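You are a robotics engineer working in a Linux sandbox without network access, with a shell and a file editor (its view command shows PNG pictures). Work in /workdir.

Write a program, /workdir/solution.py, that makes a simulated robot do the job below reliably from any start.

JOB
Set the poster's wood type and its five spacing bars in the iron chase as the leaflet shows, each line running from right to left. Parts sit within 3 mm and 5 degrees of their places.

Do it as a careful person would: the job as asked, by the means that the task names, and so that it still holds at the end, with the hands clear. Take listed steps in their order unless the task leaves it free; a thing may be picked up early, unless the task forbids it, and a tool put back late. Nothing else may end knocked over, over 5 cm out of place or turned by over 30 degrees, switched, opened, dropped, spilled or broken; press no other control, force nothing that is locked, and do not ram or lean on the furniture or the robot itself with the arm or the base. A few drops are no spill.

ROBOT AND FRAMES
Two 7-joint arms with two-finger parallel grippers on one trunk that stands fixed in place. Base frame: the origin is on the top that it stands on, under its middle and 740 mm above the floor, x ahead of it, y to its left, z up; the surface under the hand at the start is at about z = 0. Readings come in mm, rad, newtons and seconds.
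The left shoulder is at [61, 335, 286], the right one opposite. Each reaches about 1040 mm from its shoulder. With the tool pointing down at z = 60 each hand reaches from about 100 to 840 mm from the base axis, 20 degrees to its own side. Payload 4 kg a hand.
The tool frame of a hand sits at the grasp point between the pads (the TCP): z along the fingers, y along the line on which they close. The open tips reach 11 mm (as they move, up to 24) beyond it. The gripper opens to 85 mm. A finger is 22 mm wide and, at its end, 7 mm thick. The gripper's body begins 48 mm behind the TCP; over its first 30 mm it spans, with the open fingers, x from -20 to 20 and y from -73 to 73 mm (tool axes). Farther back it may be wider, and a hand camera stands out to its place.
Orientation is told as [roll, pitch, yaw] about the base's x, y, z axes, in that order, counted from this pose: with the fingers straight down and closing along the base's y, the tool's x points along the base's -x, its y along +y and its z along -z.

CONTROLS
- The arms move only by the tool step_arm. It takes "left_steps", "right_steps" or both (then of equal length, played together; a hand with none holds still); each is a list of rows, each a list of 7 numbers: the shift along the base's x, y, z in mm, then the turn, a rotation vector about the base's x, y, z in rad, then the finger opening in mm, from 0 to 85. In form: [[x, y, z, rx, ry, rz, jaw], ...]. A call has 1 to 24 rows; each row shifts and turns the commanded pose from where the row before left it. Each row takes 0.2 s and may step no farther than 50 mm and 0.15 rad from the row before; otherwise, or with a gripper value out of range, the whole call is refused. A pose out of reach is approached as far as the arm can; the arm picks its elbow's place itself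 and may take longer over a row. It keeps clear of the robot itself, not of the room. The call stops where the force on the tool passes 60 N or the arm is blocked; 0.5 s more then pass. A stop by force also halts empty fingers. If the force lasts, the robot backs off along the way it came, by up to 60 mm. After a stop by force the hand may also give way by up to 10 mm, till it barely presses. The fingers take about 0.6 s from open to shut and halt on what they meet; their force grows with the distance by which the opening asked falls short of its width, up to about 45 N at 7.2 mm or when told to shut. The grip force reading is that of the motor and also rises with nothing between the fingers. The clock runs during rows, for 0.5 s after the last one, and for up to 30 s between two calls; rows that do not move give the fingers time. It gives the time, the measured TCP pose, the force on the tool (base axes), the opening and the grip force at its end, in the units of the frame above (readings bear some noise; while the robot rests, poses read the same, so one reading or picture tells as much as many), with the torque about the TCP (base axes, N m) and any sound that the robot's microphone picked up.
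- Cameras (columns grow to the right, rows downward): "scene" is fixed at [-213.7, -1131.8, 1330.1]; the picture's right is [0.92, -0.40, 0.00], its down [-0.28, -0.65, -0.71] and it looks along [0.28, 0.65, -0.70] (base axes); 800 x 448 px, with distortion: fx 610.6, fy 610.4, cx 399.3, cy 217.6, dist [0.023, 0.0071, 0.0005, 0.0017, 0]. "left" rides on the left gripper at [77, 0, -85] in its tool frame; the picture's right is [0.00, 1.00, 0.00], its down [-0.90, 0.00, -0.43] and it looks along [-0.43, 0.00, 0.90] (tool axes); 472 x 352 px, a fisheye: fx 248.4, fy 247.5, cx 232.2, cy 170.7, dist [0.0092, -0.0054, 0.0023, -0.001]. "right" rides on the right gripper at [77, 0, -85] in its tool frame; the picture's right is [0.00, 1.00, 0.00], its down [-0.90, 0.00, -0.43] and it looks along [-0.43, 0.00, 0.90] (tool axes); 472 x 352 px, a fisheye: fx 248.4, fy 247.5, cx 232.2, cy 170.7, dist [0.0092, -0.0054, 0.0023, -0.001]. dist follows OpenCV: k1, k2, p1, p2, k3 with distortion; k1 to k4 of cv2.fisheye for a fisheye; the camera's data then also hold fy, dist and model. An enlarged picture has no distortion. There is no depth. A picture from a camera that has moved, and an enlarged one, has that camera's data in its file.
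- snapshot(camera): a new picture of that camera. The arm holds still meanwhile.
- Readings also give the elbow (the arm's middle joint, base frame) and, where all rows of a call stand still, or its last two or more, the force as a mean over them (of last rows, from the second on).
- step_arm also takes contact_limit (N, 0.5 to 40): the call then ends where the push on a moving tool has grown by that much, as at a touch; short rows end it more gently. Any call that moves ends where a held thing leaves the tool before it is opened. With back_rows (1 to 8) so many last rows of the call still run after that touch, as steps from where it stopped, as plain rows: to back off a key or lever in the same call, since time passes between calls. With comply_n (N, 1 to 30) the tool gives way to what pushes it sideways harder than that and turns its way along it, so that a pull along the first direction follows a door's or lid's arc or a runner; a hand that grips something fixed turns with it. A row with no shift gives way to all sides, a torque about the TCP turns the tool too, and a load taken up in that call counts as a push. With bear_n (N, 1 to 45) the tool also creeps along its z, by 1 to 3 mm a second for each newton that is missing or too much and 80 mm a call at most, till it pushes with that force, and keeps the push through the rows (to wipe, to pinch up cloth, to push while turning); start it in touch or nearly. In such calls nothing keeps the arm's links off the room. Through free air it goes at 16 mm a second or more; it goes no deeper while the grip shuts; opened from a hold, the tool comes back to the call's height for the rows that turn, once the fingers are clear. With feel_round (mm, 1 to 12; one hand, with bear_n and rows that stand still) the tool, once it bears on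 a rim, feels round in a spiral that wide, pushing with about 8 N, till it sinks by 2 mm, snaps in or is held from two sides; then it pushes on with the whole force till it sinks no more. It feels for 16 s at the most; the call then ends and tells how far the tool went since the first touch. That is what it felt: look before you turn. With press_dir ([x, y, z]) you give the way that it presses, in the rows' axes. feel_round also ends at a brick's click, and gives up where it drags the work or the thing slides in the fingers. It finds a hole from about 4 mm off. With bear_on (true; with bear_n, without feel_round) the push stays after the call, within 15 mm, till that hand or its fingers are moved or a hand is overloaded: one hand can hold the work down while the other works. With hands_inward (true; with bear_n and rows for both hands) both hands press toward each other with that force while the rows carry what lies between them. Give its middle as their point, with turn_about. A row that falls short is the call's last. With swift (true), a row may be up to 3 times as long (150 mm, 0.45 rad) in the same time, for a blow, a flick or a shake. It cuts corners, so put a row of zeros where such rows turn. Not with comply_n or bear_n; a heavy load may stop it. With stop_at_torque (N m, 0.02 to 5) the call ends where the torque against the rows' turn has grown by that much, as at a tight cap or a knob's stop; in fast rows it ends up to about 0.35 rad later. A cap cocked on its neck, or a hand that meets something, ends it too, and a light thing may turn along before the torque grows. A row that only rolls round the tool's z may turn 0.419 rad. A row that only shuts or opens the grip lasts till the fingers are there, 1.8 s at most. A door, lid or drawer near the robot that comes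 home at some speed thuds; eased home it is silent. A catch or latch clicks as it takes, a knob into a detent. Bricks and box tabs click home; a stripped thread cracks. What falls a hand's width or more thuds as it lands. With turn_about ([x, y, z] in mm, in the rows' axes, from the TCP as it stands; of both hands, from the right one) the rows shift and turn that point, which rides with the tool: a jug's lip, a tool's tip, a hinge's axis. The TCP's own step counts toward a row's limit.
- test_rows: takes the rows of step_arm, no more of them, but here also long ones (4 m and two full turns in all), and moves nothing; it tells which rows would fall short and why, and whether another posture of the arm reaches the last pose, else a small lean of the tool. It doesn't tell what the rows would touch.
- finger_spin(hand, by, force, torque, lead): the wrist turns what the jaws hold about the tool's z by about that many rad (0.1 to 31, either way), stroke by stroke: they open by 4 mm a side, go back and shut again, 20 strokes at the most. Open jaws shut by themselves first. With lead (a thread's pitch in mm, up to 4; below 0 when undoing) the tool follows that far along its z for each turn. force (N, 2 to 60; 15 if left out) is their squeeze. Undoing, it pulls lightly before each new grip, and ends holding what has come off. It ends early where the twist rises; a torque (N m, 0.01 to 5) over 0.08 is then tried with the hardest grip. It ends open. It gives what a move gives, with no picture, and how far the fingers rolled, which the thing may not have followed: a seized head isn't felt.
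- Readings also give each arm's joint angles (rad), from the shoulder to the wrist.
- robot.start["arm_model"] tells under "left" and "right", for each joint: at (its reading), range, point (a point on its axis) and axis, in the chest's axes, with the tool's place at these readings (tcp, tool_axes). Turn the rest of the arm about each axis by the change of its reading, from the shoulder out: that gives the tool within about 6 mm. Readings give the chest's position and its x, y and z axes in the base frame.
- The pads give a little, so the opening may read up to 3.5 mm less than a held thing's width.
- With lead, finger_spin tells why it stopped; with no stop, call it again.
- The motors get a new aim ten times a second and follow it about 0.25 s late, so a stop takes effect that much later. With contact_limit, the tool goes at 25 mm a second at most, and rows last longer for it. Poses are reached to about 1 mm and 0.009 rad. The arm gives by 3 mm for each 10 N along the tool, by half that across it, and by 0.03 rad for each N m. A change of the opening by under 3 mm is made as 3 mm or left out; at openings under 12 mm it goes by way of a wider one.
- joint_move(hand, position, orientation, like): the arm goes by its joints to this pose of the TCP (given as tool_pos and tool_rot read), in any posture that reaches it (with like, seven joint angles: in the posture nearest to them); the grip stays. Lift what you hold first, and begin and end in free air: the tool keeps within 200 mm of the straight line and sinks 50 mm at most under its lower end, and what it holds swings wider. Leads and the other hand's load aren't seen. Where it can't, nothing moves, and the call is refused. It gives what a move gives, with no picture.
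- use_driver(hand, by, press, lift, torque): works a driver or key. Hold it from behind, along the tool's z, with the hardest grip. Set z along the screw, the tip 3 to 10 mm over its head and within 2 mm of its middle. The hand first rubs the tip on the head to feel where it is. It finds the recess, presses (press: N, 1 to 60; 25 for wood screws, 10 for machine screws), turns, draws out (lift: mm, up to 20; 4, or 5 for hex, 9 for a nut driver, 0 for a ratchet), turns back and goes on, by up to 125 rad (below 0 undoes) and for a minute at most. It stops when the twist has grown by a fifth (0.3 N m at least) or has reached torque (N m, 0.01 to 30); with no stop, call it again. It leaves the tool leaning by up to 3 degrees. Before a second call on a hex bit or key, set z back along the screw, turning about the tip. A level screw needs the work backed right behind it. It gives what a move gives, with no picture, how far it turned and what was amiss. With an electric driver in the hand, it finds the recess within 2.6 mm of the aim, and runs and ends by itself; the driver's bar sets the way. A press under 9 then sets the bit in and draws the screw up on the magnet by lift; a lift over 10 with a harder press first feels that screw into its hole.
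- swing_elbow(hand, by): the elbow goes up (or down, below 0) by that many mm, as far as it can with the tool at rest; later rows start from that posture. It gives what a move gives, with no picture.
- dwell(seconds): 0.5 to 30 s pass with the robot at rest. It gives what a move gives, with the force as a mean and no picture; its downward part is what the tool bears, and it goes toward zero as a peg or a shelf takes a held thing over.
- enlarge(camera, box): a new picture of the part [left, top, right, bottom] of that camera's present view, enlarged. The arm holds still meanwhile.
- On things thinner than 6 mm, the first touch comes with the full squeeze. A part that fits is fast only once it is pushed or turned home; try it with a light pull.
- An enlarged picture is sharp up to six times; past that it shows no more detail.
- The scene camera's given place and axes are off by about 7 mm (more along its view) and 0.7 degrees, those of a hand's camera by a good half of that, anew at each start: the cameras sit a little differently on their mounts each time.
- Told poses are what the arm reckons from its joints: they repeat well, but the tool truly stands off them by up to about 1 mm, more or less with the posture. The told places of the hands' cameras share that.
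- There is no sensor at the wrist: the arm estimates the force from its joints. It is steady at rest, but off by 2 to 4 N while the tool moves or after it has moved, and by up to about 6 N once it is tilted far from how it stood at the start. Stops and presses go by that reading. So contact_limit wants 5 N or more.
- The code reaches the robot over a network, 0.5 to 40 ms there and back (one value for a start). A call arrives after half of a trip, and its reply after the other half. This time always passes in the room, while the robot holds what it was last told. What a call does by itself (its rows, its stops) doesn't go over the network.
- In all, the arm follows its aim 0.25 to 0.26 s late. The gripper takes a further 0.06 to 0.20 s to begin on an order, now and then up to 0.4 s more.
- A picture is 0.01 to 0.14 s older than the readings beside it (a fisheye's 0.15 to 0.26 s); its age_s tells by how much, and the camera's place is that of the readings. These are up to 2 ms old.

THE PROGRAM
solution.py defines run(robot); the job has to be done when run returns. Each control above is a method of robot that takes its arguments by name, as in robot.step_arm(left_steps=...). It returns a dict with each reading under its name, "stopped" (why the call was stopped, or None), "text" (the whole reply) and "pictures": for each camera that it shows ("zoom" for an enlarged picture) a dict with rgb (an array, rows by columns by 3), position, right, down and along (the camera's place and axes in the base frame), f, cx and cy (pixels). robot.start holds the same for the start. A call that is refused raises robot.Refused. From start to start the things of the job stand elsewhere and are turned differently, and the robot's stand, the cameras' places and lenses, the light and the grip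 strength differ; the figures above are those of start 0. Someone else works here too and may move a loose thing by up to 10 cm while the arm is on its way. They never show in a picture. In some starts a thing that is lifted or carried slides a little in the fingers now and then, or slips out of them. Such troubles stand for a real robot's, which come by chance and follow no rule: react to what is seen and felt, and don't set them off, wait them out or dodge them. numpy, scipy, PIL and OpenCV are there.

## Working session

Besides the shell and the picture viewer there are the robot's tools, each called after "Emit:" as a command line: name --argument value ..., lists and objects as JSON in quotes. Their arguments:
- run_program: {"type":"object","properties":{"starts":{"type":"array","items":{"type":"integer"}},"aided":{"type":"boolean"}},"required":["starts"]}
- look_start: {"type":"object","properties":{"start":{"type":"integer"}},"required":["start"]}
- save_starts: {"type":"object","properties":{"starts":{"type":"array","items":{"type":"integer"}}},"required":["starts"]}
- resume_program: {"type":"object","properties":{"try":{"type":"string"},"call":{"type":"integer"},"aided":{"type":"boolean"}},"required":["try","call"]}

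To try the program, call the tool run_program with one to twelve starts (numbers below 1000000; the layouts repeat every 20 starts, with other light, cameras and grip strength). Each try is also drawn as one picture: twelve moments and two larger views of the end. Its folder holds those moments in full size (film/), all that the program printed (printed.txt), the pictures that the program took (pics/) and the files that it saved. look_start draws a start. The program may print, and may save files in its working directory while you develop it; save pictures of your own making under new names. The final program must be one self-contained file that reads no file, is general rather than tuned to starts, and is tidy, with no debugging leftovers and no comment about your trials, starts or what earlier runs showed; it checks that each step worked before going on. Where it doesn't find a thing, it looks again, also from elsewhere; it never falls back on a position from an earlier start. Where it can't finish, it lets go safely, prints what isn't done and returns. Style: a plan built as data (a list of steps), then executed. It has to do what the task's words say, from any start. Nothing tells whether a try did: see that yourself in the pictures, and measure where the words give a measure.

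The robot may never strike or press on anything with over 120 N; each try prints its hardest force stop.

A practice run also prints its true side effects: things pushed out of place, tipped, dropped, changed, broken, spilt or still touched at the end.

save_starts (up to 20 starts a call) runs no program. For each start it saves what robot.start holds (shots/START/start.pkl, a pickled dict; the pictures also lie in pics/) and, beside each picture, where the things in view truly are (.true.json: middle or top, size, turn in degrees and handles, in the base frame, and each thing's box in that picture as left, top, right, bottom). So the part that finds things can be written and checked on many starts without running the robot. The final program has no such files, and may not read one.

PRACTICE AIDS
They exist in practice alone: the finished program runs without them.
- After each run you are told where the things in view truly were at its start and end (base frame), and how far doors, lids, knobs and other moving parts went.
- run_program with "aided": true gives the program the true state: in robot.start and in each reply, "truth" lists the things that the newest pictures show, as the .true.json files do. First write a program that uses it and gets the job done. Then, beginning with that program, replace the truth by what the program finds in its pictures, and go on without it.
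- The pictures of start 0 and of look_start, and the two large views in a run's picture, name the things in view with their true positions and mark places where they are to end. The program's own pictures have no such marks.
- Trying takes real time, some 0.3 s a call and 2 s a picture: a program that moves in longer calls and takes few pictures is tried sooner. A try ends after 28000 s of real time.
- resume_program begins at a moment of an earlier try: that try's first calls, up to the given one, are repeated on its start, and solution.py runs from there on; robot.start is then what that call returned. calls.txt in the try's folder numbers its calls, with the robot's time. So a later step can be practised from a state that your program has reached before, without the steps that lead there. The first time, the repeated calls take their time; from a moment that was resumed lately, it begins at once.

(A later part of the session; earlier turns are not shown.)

```bash
cd /workdir && cat src/10_models.py src/20_vision.py
```

```text
"""Set a poster's wood type and spacing bars in the iron chase, as the leaflet shows.

Lengths are in mm, angles in rad, poses are 4x4 matrices in the base frame. A part's own frame
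lies in the middle of its foot: X to the reader's right, Y to the top of the poster, Z up.
"""
from collections import Counter
from contextlib import suppress
from dataclasses import dataclass
from functools import partial
from itertools import islice, product

import cv2
import numpy as np
from scipy.optimize import least_squares
from scipy.spatial.transform import Rotation

# ---------------------------------------------------------------- the parts

TYPE_WIDTH = {"A": 33.7, "T": 26.7, "E": 25.7, "L": 24.7, "I": 15.7, "R": 28.7, "O": 29.7, "U": 27.7, "V": 30.7,
              "!": 11.7}
TYPE_LENGTH, TYPE_BODY, TYPE_HEIGHT = 45.0, 21.0, 24.0
BAR, GAP = 15.75, 0.5
SIZE = {"board": (900.0, 300.0, 12.0), "chase": (249.0, 171.0, 21.0),
        "short bar": (BAR, 138.7, 16.0), "long bar": (183.8, BAR, 16.0),
        **{kind: (width, TYPE_LENGTH, TYPE_BODY) for kind, width in TYPE_WIDTH.items()}}
CHASE_WELL, CHASE_FLOOR = (217.3, 139.7), 5.0
SYMMETRIC = ("chase", "short bar", "long bar", "I", "O")
PAD_WIDTH, FINGER = 22.0, 12.4  # a finger's width, and its thickness a little above its end


def arc(centre_y, half_x, half_y, start, end):
    """Points on a slightly squared ellipse, from one angle to another in degrees."""
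    angles = np.radians(np.linspace(start, end, abs(end - start) // 15 + 1))
    x, y = (np.sign(v) * np.abs(v) ** 0.9 for v in (np.cos(angles), np.sin(angles)))
    return list(zip(half_x * x, centre_y + half_y * y))


# The mirrored faces of the type; the ink lies to the left of each outline.
GLYPHS = {
    "A": [[(14.8, -20), (3.6, 20), (-3.6, 20), (-14.8, -20), (-8.8, -20), (-5.9, -9.8), (5.9, -9.8), (8.8, -20)],
          [(-4.3, -3.4), (0, 13.3), (4.3, -3.4)]],
    "T": [[(-2.85, -20), (2.85, -20), (2.85, 13.6), (11.5, 13.6), (11.5, 20), (-11.5, 20), (-11.5, 13.6),
           (-2.85, 13.6)]],
    "E": [[(11, -20), (11, 20), (-10, 20), (-10, 13.6), (5.3, 13.6), (5.3, 3.4), (-8.9, 3.4), (-8.9, -3),
           (5.3, -3), (5.3, -13.6), (-11, -13.6), (-11, -20)]],
    "L": [[(-10.5, -20), (10.5, -20), (10.5, 20), (4.7, 20), (4.7, -13.6), (-10.5, -13.6)]],
    "I": [[(4.5, -20), (4.5, 20), (-4.5, 20), (-4.5, -20)]],
    "R": [[(12.4, -20), (12.4, 20), (-1, 20), (-6.2, 18.9), (-8.5, 17.3), (-10.3, 14.2), (-11.2, 11), (-11.2, 7),
           (-10.5, 3), (-8.4, -1.1), (-5.5, -3.6), (-12.4, -20), (-6.4, -20), (-0.2, -4.9), (6.7, -4.9), (6.7, -20)],
          [(6.6, 1.7), (-1, 1.7), (-3.9, 2.7), (-5.3, 4.8), (-5.3, 10.3), (-4.2, 12.3), (-1.2, 13.6), (6.6, 13.6)]],
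    "O": [arc(0, 13, 19.9, 0, 345), arc(0, 7.6, 13.7, 345, 0)],
    "U": [arc(-6, 11.85, 13.9, 180, 360) + [(11.85, 20), (6.3, 20)] + arc(-5, 6.3, 8.6, 360, 180)
          + [(-6.3, 20), (-11.85, 20)]],
    "V": [[(-2.9, -20), (2.9, -20), (13.4, 20), (7.5, 20), (0, -12.5), (-7.5, 20), (-13.4, 20)]],
    "!": [[(3.9, -20), (3.9, -12.3), (-3.9, -12.3), (-3.9, -20)], [(3.2, -8.1), (4, 20), (-4, 20), (-3.2, -8.1)]],
}


def height_of(kind):
    return TYPE_HEIGHT if kind in GLYPHS else SIZE[kind][2]


def inked(kind, points):
    """Which of these XY points of a type block lie on its raised letter."""
    inside = np.zeros(points.shape[:-1], bool)
    x, y = points[..., 0], points[..., 1]
    for outline in GLYPHS[kind]:
        for (x0, y0), (x1, y1) in zip(outline, outline[1:] + outline[:1]):
            if y0 != y1:
                inside ^= ((y0 > y) != (y1 > y)) & (x < x0 + (y - y0) * (x1 - x0) / (y1 - y0))
    return inside


# ---------------------------------------------------------------- poses


def pose_of(position=(0, 0, 0), turn=(0, 0, 0)):
    pose = np.eye(4)
    pose[:3, :3] = Rotation.from_rotvec(turn).as_matrix()
    pose[:3, 3] = position
    return pose


def level(x, y, z, yaw=0.0):
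    return pose_of((x, y, z), (0, 0, yaw))


def carry(pose, points):
    return np.asarray(points, float) @ pose[:3, :3].T + pose[:3, 3]


def inverse(pose):
    return np.linalg.inv(pose)


def turn_of(pose):
    return Rotation.from_matrix(pose[:3, :3]).as_rotvec()


def yaw_of(pose):
    return float(np.arctan2(pose[1, 0] - pose[0, 1], pose[0, 0] + pose[1, 1]))


def tilt_of(pose):
    return float(np.arccos(np.clip(pose[2, 2], -1, 1)))


def wrap(angle, period=2 * np.pi):
    return (angle + period / 2) % period - period / 2


def box_of(kind, pose):
    """A part's bounds as (pose, low corner, high corner)."""
    x, y, _ = SIZE[kind]
    return pose, np.array([-x / 2, -y / 2, 0]), np.array([x / 2, y / 2, height_of(kind)])


def corners_of(box):
    pose, low, high = box
    return carry(pose, [(x, y, z) for x in (low[0], high[0]) for y in (low[1], high[1]) for z in (low[2], high[2])])


def overlap(first, second, margin=0.0):
    """Whether two boxes come within about `margin` of each other (separating axes)."""
    a, b = first[0][:3, :3].T, second[0][:3, :3].T
    axes = np.vstack([a, b, np.cross(a[:, None], b[None]).reshape(-1, 3)])
    lengths = np.linalg.norm(axes, axis=1)
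    axes = axes[lengths > 0.05] / lengths[lengths > 0.05, None]
    p, q = corners_of(first) @ axes.T, corners_of(second) @ axes.T
    return bool(np.all((p.min(0) < q.max(0) + margin) & (q.min(0) < p.max(0) + margin)))


def rim_boxes(pose):
    (x, y, z), (well_x, well_y) = SIZE["chase"], CHASE_WELL
    spans = [(-x, -y, -well_x, y), (well_x, -y, x, y), (-x, -y, x, -well_y), (-x, well_y, x, y)]
    return [(pose, np.array([x0 / 2, y0 / 2, 0]), np.array([x1 / 2, y1 / 2, z])) for x0, y0, x1, y1 in spans]


def tip_reach(opening):
    """How far the finger tips reach beyond the TCP."""
    return float(np.interp(opening, (0, 16, 30, 45, 52, 65, 85), (24, 24.3, 23.7, 21.9, 20.6, 17.7, 11.3)))


def gripper_boxes(tool, opening):
    """Pads, knuckles, links and body of a gripper; `tool` has z up and the camera on its -x side."""
    half, tip = opening / 2, -tip_reach(opening)
    boxes = [(tool, np.array([-20, -75, 48]), np.array([20, 75, 78]))]
    for x, y0, y1, z in ((11, half, half + 7.2, tip), (11, half, half + FINGER, tip + 5), (14, half, half + 17, tip + 24),
                         (20, half - 2, 75, tip + 34)):
        boxes += [(tool, np.array([-x, y0, z]), np.array([x, y1, 48])),
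                  (tool, np.array([-x, -y1, z]), np.array([x, -y0, 48]))]
    return boxes


def wrist_boxes(tool):
    """The wrist and the camera, which matter where the hand leans."""
    return [(tool, np.array([-40, -46, 78]), np.array([56, 46, 310])),
            (tool, np.array([-98, -20, 80]), np.array([-40, 20, 175]))]


# ---------------------------------------------------------------- pictures

INK, BRINK, IRON, WOOD, CREASE = range(5)     # sorts of edges; a brink is ink against whatever lies behind the block


class View:
    """A picture with the pose of its camera and the boxes of the gripper that stands in it."""

    def __init__(self, picture, pose, gripper=()):
        self.rgb = cv2.GaussianBlur(picture["rgb"].astype(np.float32), (0, 0), 0.7)
        self.pose, self.gripper = pose, list(gripper)
        self.focal = np.array([picture["f"], picture.get("fy", picture["f"])], float)
        self.centre = np.array([picture["cx"], picture["cy"]], float)
        self.fisheye = np.array(picture["dist"], float) if picture.get("model") == "fisheye" else None

    @property
    def eye(self):
        return self.pose[:3, 3]

    def project(self, points):
        local = (points - self.eye) @ self.pose[:3, :3]
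        if self.fisheye is None:
            return local[..., :2] / np.maximum(local[..., 2:], 1) * self.focal + self.centre
        off_axis = np.maximum(np.linalg.norm(local[..., :2], axis=-1, keepdims=True), 1e-9)
        angle = np.arctan2(off_axis, local[..., 2:])
        bent = angle * (1 + sum(k * angle ** (2 * i + 2) for i, k in enumerate(self.fisheye)))
        return local[..., :2] / off_axis * bent * self.focal + self.centre

    def sample(self, pixels):
        pixels = pixels.astype(np.float32)
        return cv2.remap(self.rgb, pixels[..., 0], pixels[..., 1], cv2.INTER_LINEAR, borderMode=cv2.BORDER_REPLICATE)

    def shows(self, points, boxes=(), margin=0.8):
        """Which points lie in the picture with no box between them and the camera."""
        pixels = self.project(points)
        seen = np.all((pixels > 4) & (pixels < np.array(self.rgb.shape[1::-1]) - 5), axis=-1)
        if self.fisheye is not None:
            seen &= np.linalg.norm((pixels - self.centre) / self.focal, axis=-1) < 0.95
        for pose, low, high in self.gripper + list(boxes):
            eye = (self.eye - pose[:3, 3]) @ pose[:3, :3]
            ray = (points - self.eye) @ pose[:3, :3] + 1e-9
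            a, b = (low - margin - eye) / ray, (high + margin - eye) / ray
            enter, leave = np.minimum(a, b).max(axis=-1), np.maximum(a, b).min(axis=-1)
            seen &= ~((enter < leave) & (enter < 0.985) & (leave > 0))
        return seen

    def pixel_size(self, point):
        return float(np.linalg.norm(point - self.eye) / self.focal[0])


def warmth(rgb):
    """Wood is warm in light and shade alike; ink and iron are not."""
    return (rgb[..., 0] - rgb[..., 2]) / (rgb[..., 0] + rgb[..., 2] + 16)


def inkiness(rgb):
    """High on ink, be it dark or glossy grey; low on wood."""
    return -np.log(np.clip(rgb[..., 0] - rgb[..., 2], 10, 90) + 15) - np.log(rgb[..., 0] + 30)


def redness(rgb):
    red, green, blue = np.moveaxis(np.log(rgb + 10), -1, 0)
    return (red + blue) / 2 - green


def along(start, end, spacing, margin):
    length = np.linalg.norm(end - start)
    count = max(1, int((length - 2 * margin) / spacing))
    inset = min(margin / length, 0.4)
    share = inset + (1 - 2 * inset) * (np.arange(count) + 0.5) / count
    return start + share[:, None] * (end - start), np.tile((end - start) / length, (count, 1))


def model_edges(kind, eye):
    """Samples on the edges seen from `eye` (part frame): points, directions, outward normals, sorts."""
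    found = []

    def add(points, directions, outward, sort):
        found.append((points, directions, np.tile(outward, (len(points), 1)), np.full(len(points), sort)))

    x, y, z = SIZE[kind]
    low, high = np.array([-x / 2, -y / 2, 0]), np.array([x / 2, y / 2, z])
    spacing = 1.6 if kind in GLYPHS else 3.0
    for axis in range(3):
        for sides in ((0, 0), (0, 1), (1, 0), (1, 1)):
            start, outward, facing = low.copy(), np.zeros(3), 0
            for other, side in zip(((axis + 1) % 3, (axis + 2) % 3), sides):
                start[other], outward[other] = (high if side else low)[other], 2 * side - 1
                facing += int((eye[other] - start[other]) * outward[other] > 0)
            if facing:
                end = start.copy()
                end[axis] = high[axis]
                sort = CREASE if facing == 2 else IRON if kind == "chase" else WOOD
                add(*along(start, end, spacing if high[axis] - low[axis] > 50 else 1.6, 1.5), outward, sort)
    if kind == "chase":
        ring = np.array([(1, 1), (-1, 1), (-1, -1), (1, -1)]) * CHASE_WELL / 2
        for a, b in zip(ring, np.roll(ring, -1, axis=0)):
            add(*along(np.r_[a, z], np.r_[b, z], spacing, 3), np.r_[-(a + b), 0], CREASE)
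    for outline in GLYPHS.get(kind, ()) if eye[2] > TYPE_HEIGHT + 5 else ():
        for a, b in zip(np.array(outline, float), np.roll(outline, -1, axis=0)):
            outward = np.array([b[1] - a[1], a[0] - b[0], 0]) / np.linalg.norm(b - a)
            wall_seen = outward[:2] @ (eye[:2] - a) > 0
            top = TYPE_BODY if wall_seen else TYPE_HEIGHT
            points, directions = along(np.r_[a, top], np.r_[b, top], 1.2, 0.8)
            beside = points + 0.9 * outward
            other = TYPE_BODY + TYPE_HEIGHT - top
            through = beside + (eye - beside) * ((other - top) / (eye[2] - top))
            free = ~inked(kind, through) & ~inked(kind, beside)
            on_block = wall_seen | np.all(np.abs(through[:, :2]) < high[:2] + 0.3, axis=1)
            for chosen, sort in ((free & on_block, INK), (free & ~on_block, BRINK)):
                add(points[chosen], directions[chosen], outward, sort)
    return [np.concatenate(column) for column in zip(*found)]


def joint_edges(kind, eye, riders):
    """The edges of a part, and those of the (kind, pose) `riders` that lie in it."""
    found = [model_edges(kind, eye)]
    for rider, pose in riders:
        points, directions, outward, sorts = model_edges(rider, carry(inverse(pose), eye))
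        keep = sorts <= BRINK if rider in GLYPHS else sorts == WOOD
        turn = pose[:3, :3].T
        found.append((carry(pose, points[keep]), directions[keep] @ turn, outward[keep] @ turn, sorts[keep]))
    return [np.concatenate(column) for column in zip(*found)]


@dataclass
class Match:
    """Edge samples of a part, each with the pixel where the picture shows that edge."""
    view: View
    points: np.ndarray
    directions: np.ndarray
    normals: np.ndarray
    pixels: np.ndarray
    weights: np.ndarray
    sorts: np.ndarray

    def misses(self, pose):
        return np.sum((self.view.project(carry(pose, self.points)) - self.pixels) * self.normals, axis=1)


def match_edges(view, kind, pose, radius, boxes=(), creases=True, riders=()):
    """Search across each model edge, up to `radius` pixels, for the step in colour that belongs there."""
    points, directions, outward, sorts = joint_edges(kind, carry(inverse(pose), view.eye), riders)
    keep = view.shows(carry(pose, points), boxes) & (creases | (sorts != CREASE))
    if keep.sum() < 8:
        return None
    points, directions, outward, sorts = points[keep], directions[keep], outward[keep], sorts[keep]
    pixels = view.project(carry(pose, points))
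    tangents = view.project(carry(pose, points + 0.1 * directions)) - pixels
    tangents /= np.linalg.norm(tangents, axis=1, keepdims=True) + 1e-12
    normals = tangents[:, ::-1] * (1, -1)
    normals *= np.where(np.sum((view.project(carry(pose, points + 0.1 * outward)) - pixels) * normals, 1) < 0, -1, 1)[:, None]

    pad, shifts = 5, (-1.5, 0, 1.5) if kind in GLYPHS or riders else (-3, -1.5, 0, 1.5, 3)
    steps = np.arange(-int(2 * radius) - pad, int(2 * radius) + pad + 1) / 2
    lines = pixels[:, None] + steps[:, None] * normals[:, None]
    profile = sum(view.sample(lines + shift * tangents[:, None]) for shift in shifts) / len(shifts)
    slope = np.linalg.norm(profile[:, 2:] - profile[:, :-2], axis=2)[:, pad - 2:2 - pad]
    inner, outer = profile[:, :-2 * pad], profile[:, 2 * pad:]
    warmer = warmth(inner) - warmth(outer)
    brighter = np.log((inner.sum(2) + 30) / (outer.sum(2) + 30))
    sort = sorts[:, None]
    wooden = np.clip((warmth(inner) - 0.06) / 0.08, 0, 1)
    stands_out = np.maximum(warmer / 0.04, brighter / 0.2)
    if kind == "short bar":
        stands_out = np.maximum(stands_out, (redness(inner) - redness(outer)) / 0.06)
    gate = np.select([sort <= BRINK, sort == IRON, sort == WOOD],
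                     [(inkiness(inner) - inkiness(outer)) / 0.6, -brighter / 0.4, wooden * np.clip(0.3 + stands_out, 0, 1)],
                     0.6 if kind == "chase" else 0.6 * wooden).clip(0, 1)
    before, here, after = slope[:, :-2], slope[:, 1:-1], slope[:, 2:]
    contrast = here / (profile[:, pad:-pad].mean(2) + 40)
    strength = gate * np.clip((contrast - 0.012) / 0.1, 0, 1) * ((here >= before) & (here > after))
    offsets = steps[pad:-pad]
    best = np.argmax(strength * contrast ** 0.3 * np.exp(-0.5 * (offsets / radius) ** 2), axis=1)
    at = np.arange(len(points)), best
    fraction = 0.25 * (before[at] - after[at]) / np.minimum(before[at] - 2 * here[at] + after[at], -1e-6)
    found = pixels + (offsets[best] + np.clip(fraction, -0.25, 0.25))[:, None] * normals
    return Match(view, points, directions, normals, found, strength[at], sorts)


@dataclass
class Fit:
    """`quality` is the share of the edges that the picture confirms."""
    pose: np.ndarray
    quality: float


def fit_part(view, kind, guess, spread, boxes=(), search=None, riders=()):
    """Refine a pose by its edges. `spread`: how far the guess may be off along and about the part's axes."""
    spread = np.array(spread, float)
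    pivot = pose_of((0, 0, height_of(kind) / 2))
    pixel = view.pixel_size(guess[:3, 3])

    def posed(change):
        return guess @ pivot @ pose_of(change[:3], change[3:]) @ inverse(pivot)

    change = np.zeros(6)
    search = 2.5 * spread[:2].max() if search is None else search
    for share in (1, 0.6, 0.3, 0.15, 0, 0):
        radius = max(2.0, share * search / pixel)
        match = match_edges(view, kind, posed(change), radius, boxes, share < 0.5, riders)
        if match is None:
            return Fit(guess, 0.0)
        base = match.misses(posed(change))
        slopes = np.stack([(match.misses(posed(change + 1e-4 * unit)) - base) / 1e-4 for unit in np.eye(6)], axis=1)
        step, scale = np.zeros(6), radius / 4
        for widen in (3, 2, 1, 1, 1):
            trust = match.weights / (1 + ((base + slopes @ step) / (widen * scale)) ** 2) / (3 * scale) ** 2
            step = -np.linalg.solve((slopes.T * trust) @ slopes + np.diag(spread ** -2.0),
                                    (slopes.T * trust) @ base + change / spread ** 2)
        change = change + step
    good = (np.abs(match.misses(posed(change))) < max(1.0, 0.42 / pixel)) * np.clip(3 * match.weights, 0, 1)

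    def confirmed(telling):
        shares = [good[telling].sum() / max(telling.sum(), 15)]
        for axis in np.flatnonzero(spread[:2] > (2 if kind == "chase" else 1)):
            across = telling & (np.abs(match.directions[:, 1 - axis]) > 0.5)
            shares.append(2 * good[across].sum() / max(across.sum(), 6))
        return float(min(shares))

    if kind == "chase":
        choices = [match.sorts == IRON]
    elif (match.sorts == INK).sum() > 10:
        choices = [match.sorts == INK, match.sorts != BRINK]        # glare may wash the ink's edges out
    else:
        choices = [match.sorts == WOOD, match.points[:, 2] == SIZE[kind][2]]
    return Fit(posed(change), max(map(confirmed, choices)))


def best_of(fits):
    """The first fit, unless another is clearly better."""
    return max(fits, key=lambda fit: fit.quality + 0.15 * (fit is fits[0]))


def fit_loose(view, kind, guess, spread, boxes=()):
    """Like fit_part, but tried from several places: a bar's ends and the chase's rims are easily mistaken."""
    if kind == "chase":
        shifts = product((0, -9, 9), (0, -9, 9), (0, 1.5 * spread[2]))
    else:
        shifts = np.outer((0,) if kind in GLYPHS else (0, -6, 6), np.eye(3)[np.argmax(SIZE[kind])])
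    fits = [fit_part(view, kind, guess @ pose_of(shift), spread, boxes, max(5, 1.6 * spread[0])) for shift in shifts]
    return max(fits, key=lambda fit: round(fit.quality, 1))


def likeness(view, kind, pose, boxes=()):
    """How well the ink on a block's face agrees with this letter: a correlation, 1 at best."""
    x, y = (np.linspace(0.7 - size / 2, size / 2 - 0.7, int(size * 1.5)) for size in SIZE[kind][:2])
    face = np.stack(np.broadcast_arrays(x, y[:, None], TYPE_BODY), axis=-1)
    eye = carry(inverse(pose), view.eye)
    rays = (eye - face) / max(eye[2] - TYPE_BODY, 1) * (TYPE_HEIGHT - TYPE_BODY)
    expected = np.any([inked(kind, face + share * rays) for share in (0, 0.5, 1)], axis=0)
    shown = view.shows(carry(pose, face), boxes)
    if min((shown & expected).sum(), (shown & ~expected).sum()) < 30:
        return 0.0
    return float(np.corrcoef(expected[shown], inkiness(view.sample(view.project(carry(pose, face))))[shown])[0, 1])
```

```bash
cd /workdir && cat src/30_detect.py src/35_stray.py
```

```text
# ---------------------------------------------------------------- finding things

WORK_AREA = (60, 560, -600, 600)


@dataclass(eq=False)
class Part:
    kind: str
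    pose: np.ndarray
    searched: bool = False      # located from several close views

    @property
    def box(self):
        return box_of(self.kind, self.pose)

    @property
    def middle(self):
        return carry(self.pose, (0, 0, height_of(self.kind) / 2))


class TopView:
    """The pictures laid flat on a level plane, each place from the camera that is most nearly over it."""

    def __init__(self, views, area, z, cell):
        self.cell = cell
        self.x, self.y = np.meshgrid(np.arange(area[0], area[1], cell), np.arange(area[2], area[3], cell))
        points = np.stack([self.x, self.y, np.full(self.x.shape, z)], axis=-1)
        self.rgb = np.zeros(points.shape, np.float32)
        slant = np.full(self.x.shape, np.inf)
        for view in views:
            own = np.linalg.norm(points[..., :2] - view.eye[:2], axis=-1) / (view.eye[2] - z)
            better = view.shows(points, margin=3) & (own < slant)
            self.rgb[better], slant[better] = view.sample(view.project(points))[better], own[better]
        self.seen = np.isfinite(slant)

    def search(self, feature, template, half, angles, floor, least):
        """Peaks (score, x, y, yaw) of the correlation with a turned template; it is NaN where it doesn't care."""
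        feature = np.where(self.seen, feature, np.median(feature[self.seen]) if self.seen.any() else 0).astype(np.float32)
        reach = int(np.hypot(*half) / self.cell) + 1
        fine = (np.arange(2 * (2 * reach + 1)) - 2 * reach - 0.5) * self.cell / 2
        grid = np.stack(np.meshgrid(fine, fine), axis=-1)
        best, best_yaw = np.zeros_like(feature), np.zeros_like(feature)
        for yaw in angles:
            local = grid @ level(0, 0, 0, yaw)[:2, :2]
            values = template(local).astype(np.float32)
            window = np.all(np.abs(local) < half, axis=-1) & np.isfinite(values)
            values = np.where(window, values - values[window].mean(), 0)
            kernel, window = (cv2.resize(k.astype(np.float32), None, fx=0.5, fy=0.5, interpolation=cv2.INTER_AREA)
                              for k in (values, window))
            mean, square = (cv2.filter2D(f, -1, window / window.sum()) for f in (feature, feature ** 2))
            scatter = np.sqrt((np.maximum(square - mean ** 2, 0) + floor ** 2) * window.sum())
            score = cv2.filter2D(feature, -1, kernel / np.linalg.norm(kernel)) / scatter
            best_yaw[score > best] = yaw
            best = np.maximum(best, score)
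        peaks = (best == cv2.dilate(best, np.ones((7, 7)))) & (best > least)
        return sorted(zip(best[peaks].tolist(), self.x[peaks], self.y[peaks], best_yaw[peaks].tolist()), reverse=True)


def turns(step, full=360):
    return np.radians(np.arange(0, full, step))


def inside(points, half_x, half_y):
    return (np.abs(points[..., 0]) < half_x) & (np.abs(points[..., 1]) < half_y)


def woodiness(rgb):
    return np.log(np.maximum(rgb[..., 0] - rgb[..., 2], 0) + 15)


def find_board(views, z):
    """The pose of the board that everything lies on, or None."""
    x, y, thickness = np.array(SIZE["board"]) / (2, 2, 1)
    top = TopView(views, WORK_AREA, z, 6)
    peaks = top.search(woodiness(top.rgb), lambda p: np.where(inside(p, x - 14, y - 14), np.nan, inside(p, x, y)),
                       (x + 14, y + 14), turns(1, 180), 0.05, 0.4)
    if not peaks:
        return None
    pose = level(*peaks[0][1:3], z - thickness, peaks[0][3])
    for spread, view in product((3, 1, 0.4), views):
        pose = fit_part(view, "board", pose, (spread, spread, 0.01, 1e-4, 1e-4, spread / 600), search=2 + 2 * spread).pose
    return pose


def find_chase(views, z):
    """The chase's pose, with the top of the poster away from the robot, or None."""
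    top = TopView(views, WORK_AREA, z + SIZE["chase"][2], 4)
    x, y = np.array(SIZE["chase"][:2]) / 2
    peaks = top.search(-np.log(top.rgb[..., 0] + 30),
                       lambda p: np.where(inside(p, x - 15, y - 15), np.nan, inside(p, x, y)),
                       (x + 12, y + 12), turns(3, 180), 0.1, 0.45)
    for _, px, py, yaw in peaks[:3]:
        guess = level(px, py, z, yaw - np.pi)
        for view in best_views(views, "chase", guess):
            fit = fit_loose(view, "chase", guess, (5, 5, 6, 0.01, 0.01, 0.04))
            if fit.quality > 0.6:
                return fit.pose
    return None


def candidates(views, area, z):
    """Rough (score, kind, pose) guesses of the upright type and the bars in an area."""
    found = []
    top = TopView(views, area, z + TYPE_HEIGHT - 1, 2)
    for kind in GLYPHS:
        half = (max(SIZE[kind][0] / 2 + 1, 10), TYPE_LENGTH / 2 + 2)
        angles = turns(7.5, 180 if kind in SYMMETRIC else 360)
        peaks = top.search(inkiness(top.rgb), lambda p: inked(kind, p), half, angles, 0.2, 0.58)
        found += [(score, kind, level(x, y, z, yaw)) for score, x, y, yaw in peaks[:40]]
    top = TopView(views, area, z + BAR - 3, 2.5)
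    for kind, feature in (("short bar", redness(top.rgb)), ("long bar", woodiness(top.rgb))):
        x, y = np.array(SIZE[kind][:2]) / 2 + 1
        peaks = top.search(feature, lambda p: inside(p, x, y), (x + 9, y + 9), turns(2.5, 180), 0.02, 0.62)
        found += [(score, kind, level(x, y, z, yaw)) for score, x, y, yaw in peaks[:15]]
    return found


def best_views(views, kind, pose):
    """The two pictures that show the most of a part from the steepest angle."""
    corners = corners_of(box_of(kind, pose))
    points = np.vstack([corners, (corners + corners.mean(0)) / 2])

    def merit(view):
        return view.shows(points).mean() - 0.3 * np.linalg.norm(view.eye[:2] - pose[:2, 3]) / view.eye[2]

    return sorted(views, key=merit, reverse=True)[:2]


def find_parts(views, ground, known=(), rise=2.0):
    """The parts that lie on the box `ground`, or up to about `rise` higher, other than the `known` boxes."""
    corners = corners_of(ground)
    (x0, y0, _), (x1, y1, z) = corners.min(0) - 30, corners.max(0) + (30, 30, 0)
    rated = []
    for score, kind, guess in candidates(views, (x0, x1, y0, y1), z):
        if (inside(carry(inverse(ground[0]), guess[:3, 3]), *ground[2][:2])
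                and not any(overlap(box_of(kind, guess), box, -4) for box in known)):
            spread = (3, 3, rise, 0.003, 0.003, 0.07 if kind in GLYPHS else 0.03)
            for rank, view in enumerate(best_views(views, kind, guess)):
                fit = fit_loose(view, kind, guess, spread)
                rating = score + fit.quality + (likeness(view, kind, fit.pose) if kind in GLYPHS else score) - 0.25 * rank
                if fit.quality > 0.55 and rating > (2.25 if kind in GLYPHS else 2.0):
                    rated.append((rating, Part(kind, fit.pose)))
                    break
    parts = []
    for _, part in sorted(rated, key=lambda pair: -pair[0]):
        if not any(overlap(part.box, other.box, -3) for other in parts):
            parts.append(part)
    return parts


# ---------------------------------------------------------------- parts that have tumbled

BINS = 12                       # directions of edges
UNSEEN = (0.3, 0.6)             # what a hidden edge and a hidden face count for
FOUND = 0.9                     # the rating from which a pose is believed


def direction_bin(dx, dy):
    return np.rint(np.arctan2(dy, dx) * (BINS / np.pi)).astype(int) % BINS


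def sharp_edges(rgb):
    """Thin lines where the colour steps, leaving out soft shadows, with their directions and strengths."""
    gx, gy = (cv2.Sobel(np.log(rgb + 30), -1, *order) / 8 for order in ((1, 0), (0, 1)))
    gx, gy = (g - 0.6 * g.mean(2, keepdims=True) for g in (gx, gy))     # hue tells more than brightness
    a, b = (cv2.GaussianBlur(t.sum(2), (0, 0), 1) for t in (gx * gx - gy * gy, 2 * gx * gy))
    slope, angle = np.hypot(a, b) ** 0.5, np.arctan2(b, a) / 2
    steps = (np.int16(1e4 * slope * part) for part in (np.cos(angle), np.sin(angle)))
    noise = 1e4 * np.median(slope)
    edges = cv2.Canny(*steps, 20 + 1.5 * noise, 40 + 2.5 * noise, L2gradient=True) > 0
    sharp = slope > 1.15 * cv2.GaussianBlur(slope, (0, 0), 3.5)
    return edges & sharp, direction_bin(-np.sin(angle), np.cos(angle)), slope


def distance_to(mask):
    return cv2.distanceTransform(np.uint8(~mask), cv2.DIST_L2, 3)


def by_direction(mask, bins):
    """For each direction, the distance in pixels to the nearest marked edge that runs about that way."""
    return np.stack([distance_to(mask & ((bins - k + 1) % BINS <= 2)) for k in range(BINS)])


class Clues:
    """The edges of an enlarged picture, and which of them the known things don't account for."""

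    def __init__(self, view, bench):
        self.view = view
        self.pixel = (view.eye[2] - bench.board_z) / abs(view.pose[2, 2]) / view.focal[0]
        self.matrix = np.float32(np.vstack([np.c_[np.diag(view.focal), view.centre], (0, 0, 1)]) @ inverse(view.pose)[:3])
        edges, bins, slope = sharp_edges(view.rgb)
        known, known_bins = np.zeros_like(edges), np.zeros_like(bins)
        for part in bench.parts() + [Part("chase", bench.chase), bench.ground]:
            points, directions, *_ = model_edges(part.kind, carry(inverse(part.pose), view.eye))
            shown = view.shows(carry(part.pose, points), bench.boxes(), margin=-1)
            pixels, ahead = (view.project(carry(part.pose, p[shown])) for p in (points, points + directions))
            column, row = np.rint(pixels).astype(int).T
            known[row, column], known_bins[row, column] = True, direction_bin(*(ahead - pixels).T)
        hand = np.zeros(edges.shape, np.uint8)
        for box in view.gripper:
            corners = corners_of(box)
            if carry(inverse(view.pose), corners)[:, 2].min() > 5:
                cv2.fillConvexPoly(hand, cv2.convexHull(np.int32(view.project(corners))), 1)
        self.hidden = distance_to(hand > 0) < 4
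        self.hidden[[0, -1]] = self.hidden[:, [0, -1]] = True
        self.wood = np.clip((warmth(view.rgb) - 0.08) / 0.1, 0, 1)
        edges &= ~self.hidden & (cv2.dilate(self.wood, np.ones((7, 7))) > 0.5)
        novel = edges & (np.take_along_axis(by_direction(known, known_bins), bins[None], 0)[0] > 2.2 / self.pixel)
        self.to_edge, self.to_novel = (by_direction(mask, bins) * self.pixel for mask in (edges, novel))
        self.novel = novel * np.clip(slope / 0.03, 0, 1)
        self.tables = {}

    def table(self, tolerance):
        """What each pixel says for an edge of each direction, for plain wood and for ink."""
        if tolerance not in self.tables:
            any_edge, novel = (np.clip(1 - d / tolerance, 0, 1) for d in (self.to_edge, self.to_novel))
            plain = self.wood * np.clip(0.3 + self.to_edge.min(0) / 2, 0, 1)
            layers = np.concatenate([0.5 * any_edge + 0.5 * novel, [plain, 1 - self.wood]])
            layers[:BINS, self.hidden], layers[BINS:, self.hidden] = UNSEEN
            self.tables = {tolerance: np.float32(layers)}
        return self.tables[tolerance]


class Terrain:
    """The height of the known things over a grid of the work area."""

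    def __init__(self, bench):
        self.points = np.stack(np.meshgrid(np.arange(*WORK_AREA[:2], 2.0), np.arange(*WORK_AREA[2:], 2.0), [0.0],
                                           indexing="ij"), axis=-1)[:, :, 0]
        for pose, low, high in bench.solids():
            top = corners_of((pose, low, high))[:, 2].max()
            covered = inside(carry(inverse(pose), self.points) - (low + high) / 2, *(high - low)[:2] / 2 - 1)
            self.points[covered, 2] = np.maximum(self.points[covered, 2], top)

    def gaps(self, poses, points, shifts=0):
        """How high each of these points is over the terrain, at each pose."""
        x, y, z = np.moveaxis(poses[:, :3, :3] @ points.T + (poses[:, :3, 3] + shifts)[..., None], 1, 0)
        i, j = (np.clip(np.rint((v - start) / 2).astype(int), 0, count - 1)
                for v, start, count in zip((x, y), WORK_AREA[::2], self.points.shape))
        return z - self.points[i, j, 2]


def novelty(clues, terrain):
    """Over the terrain's grid: how dense the unexplained edges are, in the pictures that show each place."""
    points = terrain.points + (0, 0, 12)
    total, count = np.zeros(points.shape[:2]), np.zeros(points.shape[:2])
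    for clue in clues:
        density = cv2.GaussianBlur(np.float32(clue.novel), (0, 0), 12 / clue.pixel) / clue.pixel
        pixels = np.float32(clue.view.project(points))
        shown = cv2.remap(np.float32(~clue.hidden), pixels, None, cv2.INTER_NEAREST)
        total += shown * np.sqrt(cv2.remap(density, pixels, None, cv2.INTER_NEAREST))
        count += shown
    return (total / np.maximum(count, max(1, count.max() - 1))) ** 2


def oddities(clues, bench):
    """Places on or beside the board where the pictures show something unknown, the likeliest first."""
    terrain = Terrain(bench)
    rating = novelty(clues, terrain) * inside(carry(inverse(bench.board), terrain.points), *np.array(SIZE["board"][:2]) / 2 + 40)
    if bench.last_held:
        rating *= 1 + 2 * np.exp(-np.sum((terrain.points - bench.last_held.middle)[..., :2] ** 2, axis=-1) / 100 ** 2)
    places = []
    for _ in range(3):
        places.append(terrain.points[np.unravel_index(np.argmax(rating), rating.shape)])
        rating[np.linalg.norm((terrain.points - places[-1])[..., :2], axis=-1) < 70] = 0
    return places


class Shape:
    """Samples of a part's edges and faces, about the middle of its body, to rate many poses at once."""

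    def __init__(self, kind, spacing):
        half = np.array(SIZE[kind]) / 2
        axes = np.eye(3)
        samples = []            # point, direction, two normals of which one must face the camera, layer, weight

        def add(points, direction, normals, layer, weight):
            samples.extend((point, direction, *normals, layer, weight) for point in points)

        for a, b, c in ((0, 1, 2), (1, 2, 0), (2, 0, 1)):
            for first, second in product((-1, 1), repeat=2):
                middle = half * (first * axes[b] + second * axes[c])
                step = spacing * max(1, half[a] / 30)
                points, _ = along(middle - half * axes[a], middle + half * axes[a], step, 1)
                add(points, axes[a], (first * axes[b], second * axes[c]), 0, 1)
            grid = np.array([s * axes[b] + t * axes[c] for s in np.linspace(-0.7, 0.7, 3 + int(half[b] / 20))
                             for t in np.linspace(-0.7, 0.7, 3 + int(half[c] / 20))])
            for side in (-1, 1):
                points = half * (grid + side * axes[a])
                if kind in GLYPHS and a == 2 and side > 0:
                    points = points[~np.any([inked(kind, points + shift) for shift in product((-2, 2), (-2, 2), [0])], 0)]
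                add(points, axes[0], (side * axes[a],) * 2, BINS, 1)
        relief = TYPE_HEIGHT - TYPE_BODY
        for outline in GLYPHS.get(kind, ()):
            ring = np.c_[np.array(outline, float), np.full(len(outline), half[2])]
            due = 0
            for start, end in zip(ring, np.roll(ring, -1, axis=0)):
                length = np.linalg.norm(end - start)
                direction = (end - start) / length
                points = start + np.arange(due, length, 1.5 * spacing)[:, None] * direction
                due = (due - length) % (1.5 * spacing)
                outward = np.cross(direction, axes[2])
                add(points + (0, 0, relief / 2), direction, (axes[2],) * 2, 0, 0.7)
                add(points[::2] - 2 * outward + (0, 0, relief), direction, (axes[2],) * 2, BINS + 1, 1)
                rim = np.any(np.abs(points + 5 * outward)[:, :2] > half[:2], axis=1)
                add(points[rim] + (0, 0, 0.7 * relief), direction, (outward,) * 2, BINS + 1, 1)
        self.points, self.directions, *self.normals, self.layers, self.weights = map(np.array, zip(*samples))
        self.points, self.directions = np.float32(self.points), np.float32(self.directions)
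        self.edge = self.layers == 0

    def rate(self, poses, clues, terrain, tolerance):
        """For each pose: the share of the edges and the share of the faces that the pictures confirm."""
        poses = np.float32(poses)
        total, count = np.zeros((2, len(poses), 2))
        groups = np.float32(np.c_[self.edge, ~self.edge] * self.weights[:, None])
        for clue in clues:
            matrix, table = clue.matrix @ poses, clue.table(tolerance)
            x, y, z = np.moveaxis(matrix[..., :3] @ self.points.T + matrix[..., 3:], 1, 0)
            dx, dy, dz = np.moveaxis(matrix[..., :3] @ self.directions[self.edge].T, 1, 0)
            x, y = x / z, y / z
            layers = np.tile(self.layers, (len(poses), 1))
            layers[:, self.edge] = direction_bin(dx - x[:, self.edge] * dz, dy - y[:, self.edge] * dz)
            row, column = (np.clip(v + 0.5, 0, size - 1).astype(int) for v, size in zip((y, x), table.shape[1:]))
            sight = clue.view.eye - poses[:, :3, 3]
            sight /= np.linalg.norm(sight, axis=1, keepdims=True)
            covered = np.minimum(*(terrain.gaps(poses, self.points, reach * sight) for reach in (5, 13))) < -1
            sight = np.einsum("nji,nj->ni", poses[:, :3, :3], sight)
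            facing = np.clip(5 * np.maximum(*(sight @ normals.T for normals in self.normals)) - 0.3, 0, 1) * (1 - 0.7 * covered)
            total += (facing * np.where(covered, np.where(self.edge, *UNSEEN), table[layers, row, column])) @ groups
            count += facing @ groups
        return total / count


def find_stray(clues, bench, kind, random):
    """The (rating, part) that best explains what the pictures show beyond the known things."""
    terrain, half = Terrain(bench), np.array(SIZE[kind]) / 2
    coarse, fine = Shape(kind, 9), Shape(kind, 4)
    cube = Rotation.create_group("O").as_matrix()
    if kind not in GLYPHS:
        cube = cube[np.abs(cube[:, np.argmax(half), np.argmax(half)]) > 0.5]

    def rating(poses, shape, tolerance):
        ratings = []
        for batch in np.array_split(poses, len(poses) // 1000 + 1):
            gap = terrain.gaps(batch, coarse.points).min(1)
            ratings.append(np.minimum(shape.rate(batch, clues, terrain, tolerance), (1, 0.85)) @ (1, 0.6)
                           - 0.02 * np.maximum(-gap - 2, 0) - 0.01 * np.clip(gap - 3, 0, 8))
        return np.concatenate(ratings)

    def thinned(poses, ratings, count, apart):
        """The best poses, no two of them alike."""
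        order = np.argsort(-ratings)[:8 * count]
        marks = np.c_[poses[order, :3, 3], (poses[order, :3, :3] * np.minimum(half, 25)).reshape(-1, 9)]
        kept, left = [], np.ones(len(order), bool)
        while left.any() and len(kept) < count:
            kept.append(np.argmax(left))
            left &= np.linalg.norm(marks - marks[kept[-1]], axis=1) > apart
        return poses[order[kept]]

    def climb(poses, shape, tolerance, rounds, brood):
        ratings = rating(poses, shape, tolerance)
        for _ in range(rounds):
            size = len(poses) * brood
            step = tolerance * np.exp(random.uniform(-1.8, 0, (size, 1))) * (random.random((size, 6)) < 0.6)
            shift = random.normal(size=(size, 3)) * step[:, :3] * np.maximum(1, half / 25)
            turn = random.normal(size=(size, 3)) * step[:, 3:] / np.hypot(half[[1, 2, 0]], half[[2, 0, 1]])
            trials = np.repeat(poses, brood, axis=0)
            trials[:, :3, 3] += (trials[:, :3, :3] @ shift[..., None])[..., 0]
            trials[:, :3, :3] = trials[:, :3, :3] @ Rotation.from_rotvec(turn).as_matrix()
            results = rating(trials, shape, tolerance).reshape(-1, brood)
            better = results.max(1) > ratings
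            poses[better] = trials[np.arange(len(poses)) * brood + results.argmax(1)][better]
            ratings = np.maximum(ratings, results.max(1))
        return poses, ratings

    def turned_over(poses):
        variants = np.repeat(poses, len(cube), axis=0)
        variants[:, :3, :3] = variants[:, :3, :3] @ np.tile(cube, (len(poses), 1, 1))
        return variants

    count = 16000
    odds = novelty(clues, terrain).ravel() ** 3 + 1e-12
    poses = np.tile(np.eye(4), (count, 1, 1))
    tilts = random.normal(size=(count, 3)) * (1, 1, 0) * random.choice((0, 0.3 if kind in GLYPHS else 0.1), (count, 1))
    poses[:, :3, :3] = (Rotation.from_rotvec(random.uniform(-np.pi, np.pi, (count, 1)) * (0, 0, 1))
                        * Rotation.from_rotvec(tilts)).as_matrix() @ cube[random.integers(len(cube), size=count)]
    poses[:, :3, 3] = terrain.points.reshape(-1, 3)[random.choice(odds.size, count, p=odds / odds.sum())]
    poses[:, :3, 3] += (poses[:, :3, :3] @ (random.uniform(-0.6, 0.6, (count, 3)) * half)[..., None])[..., 0]
    poses[:, 2, 3] -= terrain.gaps(poses, coarse.points).min(1) + random.choice((0, 1), count) * random.uniform(0, 8, count)
    poses, ratings = climb(thinned(poses, rating(poses, coarse, 8), 300, 8), coarse, 8, 8, 8)
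    for shape, tolerance, keep in ((coarse, 5, 60), (fine, 3, 12), (fine, 1.8, 3)):
        poses = turned_over(thinned(poses, ratings, keep, 8))
        poses, ratings = climb(poses, shape, tolerance, 2, 4)
        poses, ratings = climb(thinned(poses, ratings, max(keep, 12), tolerance), shape, tolerance, 14, 10)
    best = poses[np.argmax(ratings)]
    if kind not in GLYPHS:
        best = max(turned_over(best[None]), key=lambda pose: pose[2, 2])
    return ratings.max(), Part(kind, best @ pose_of((0, 0, -half[2])), searched=True)
```

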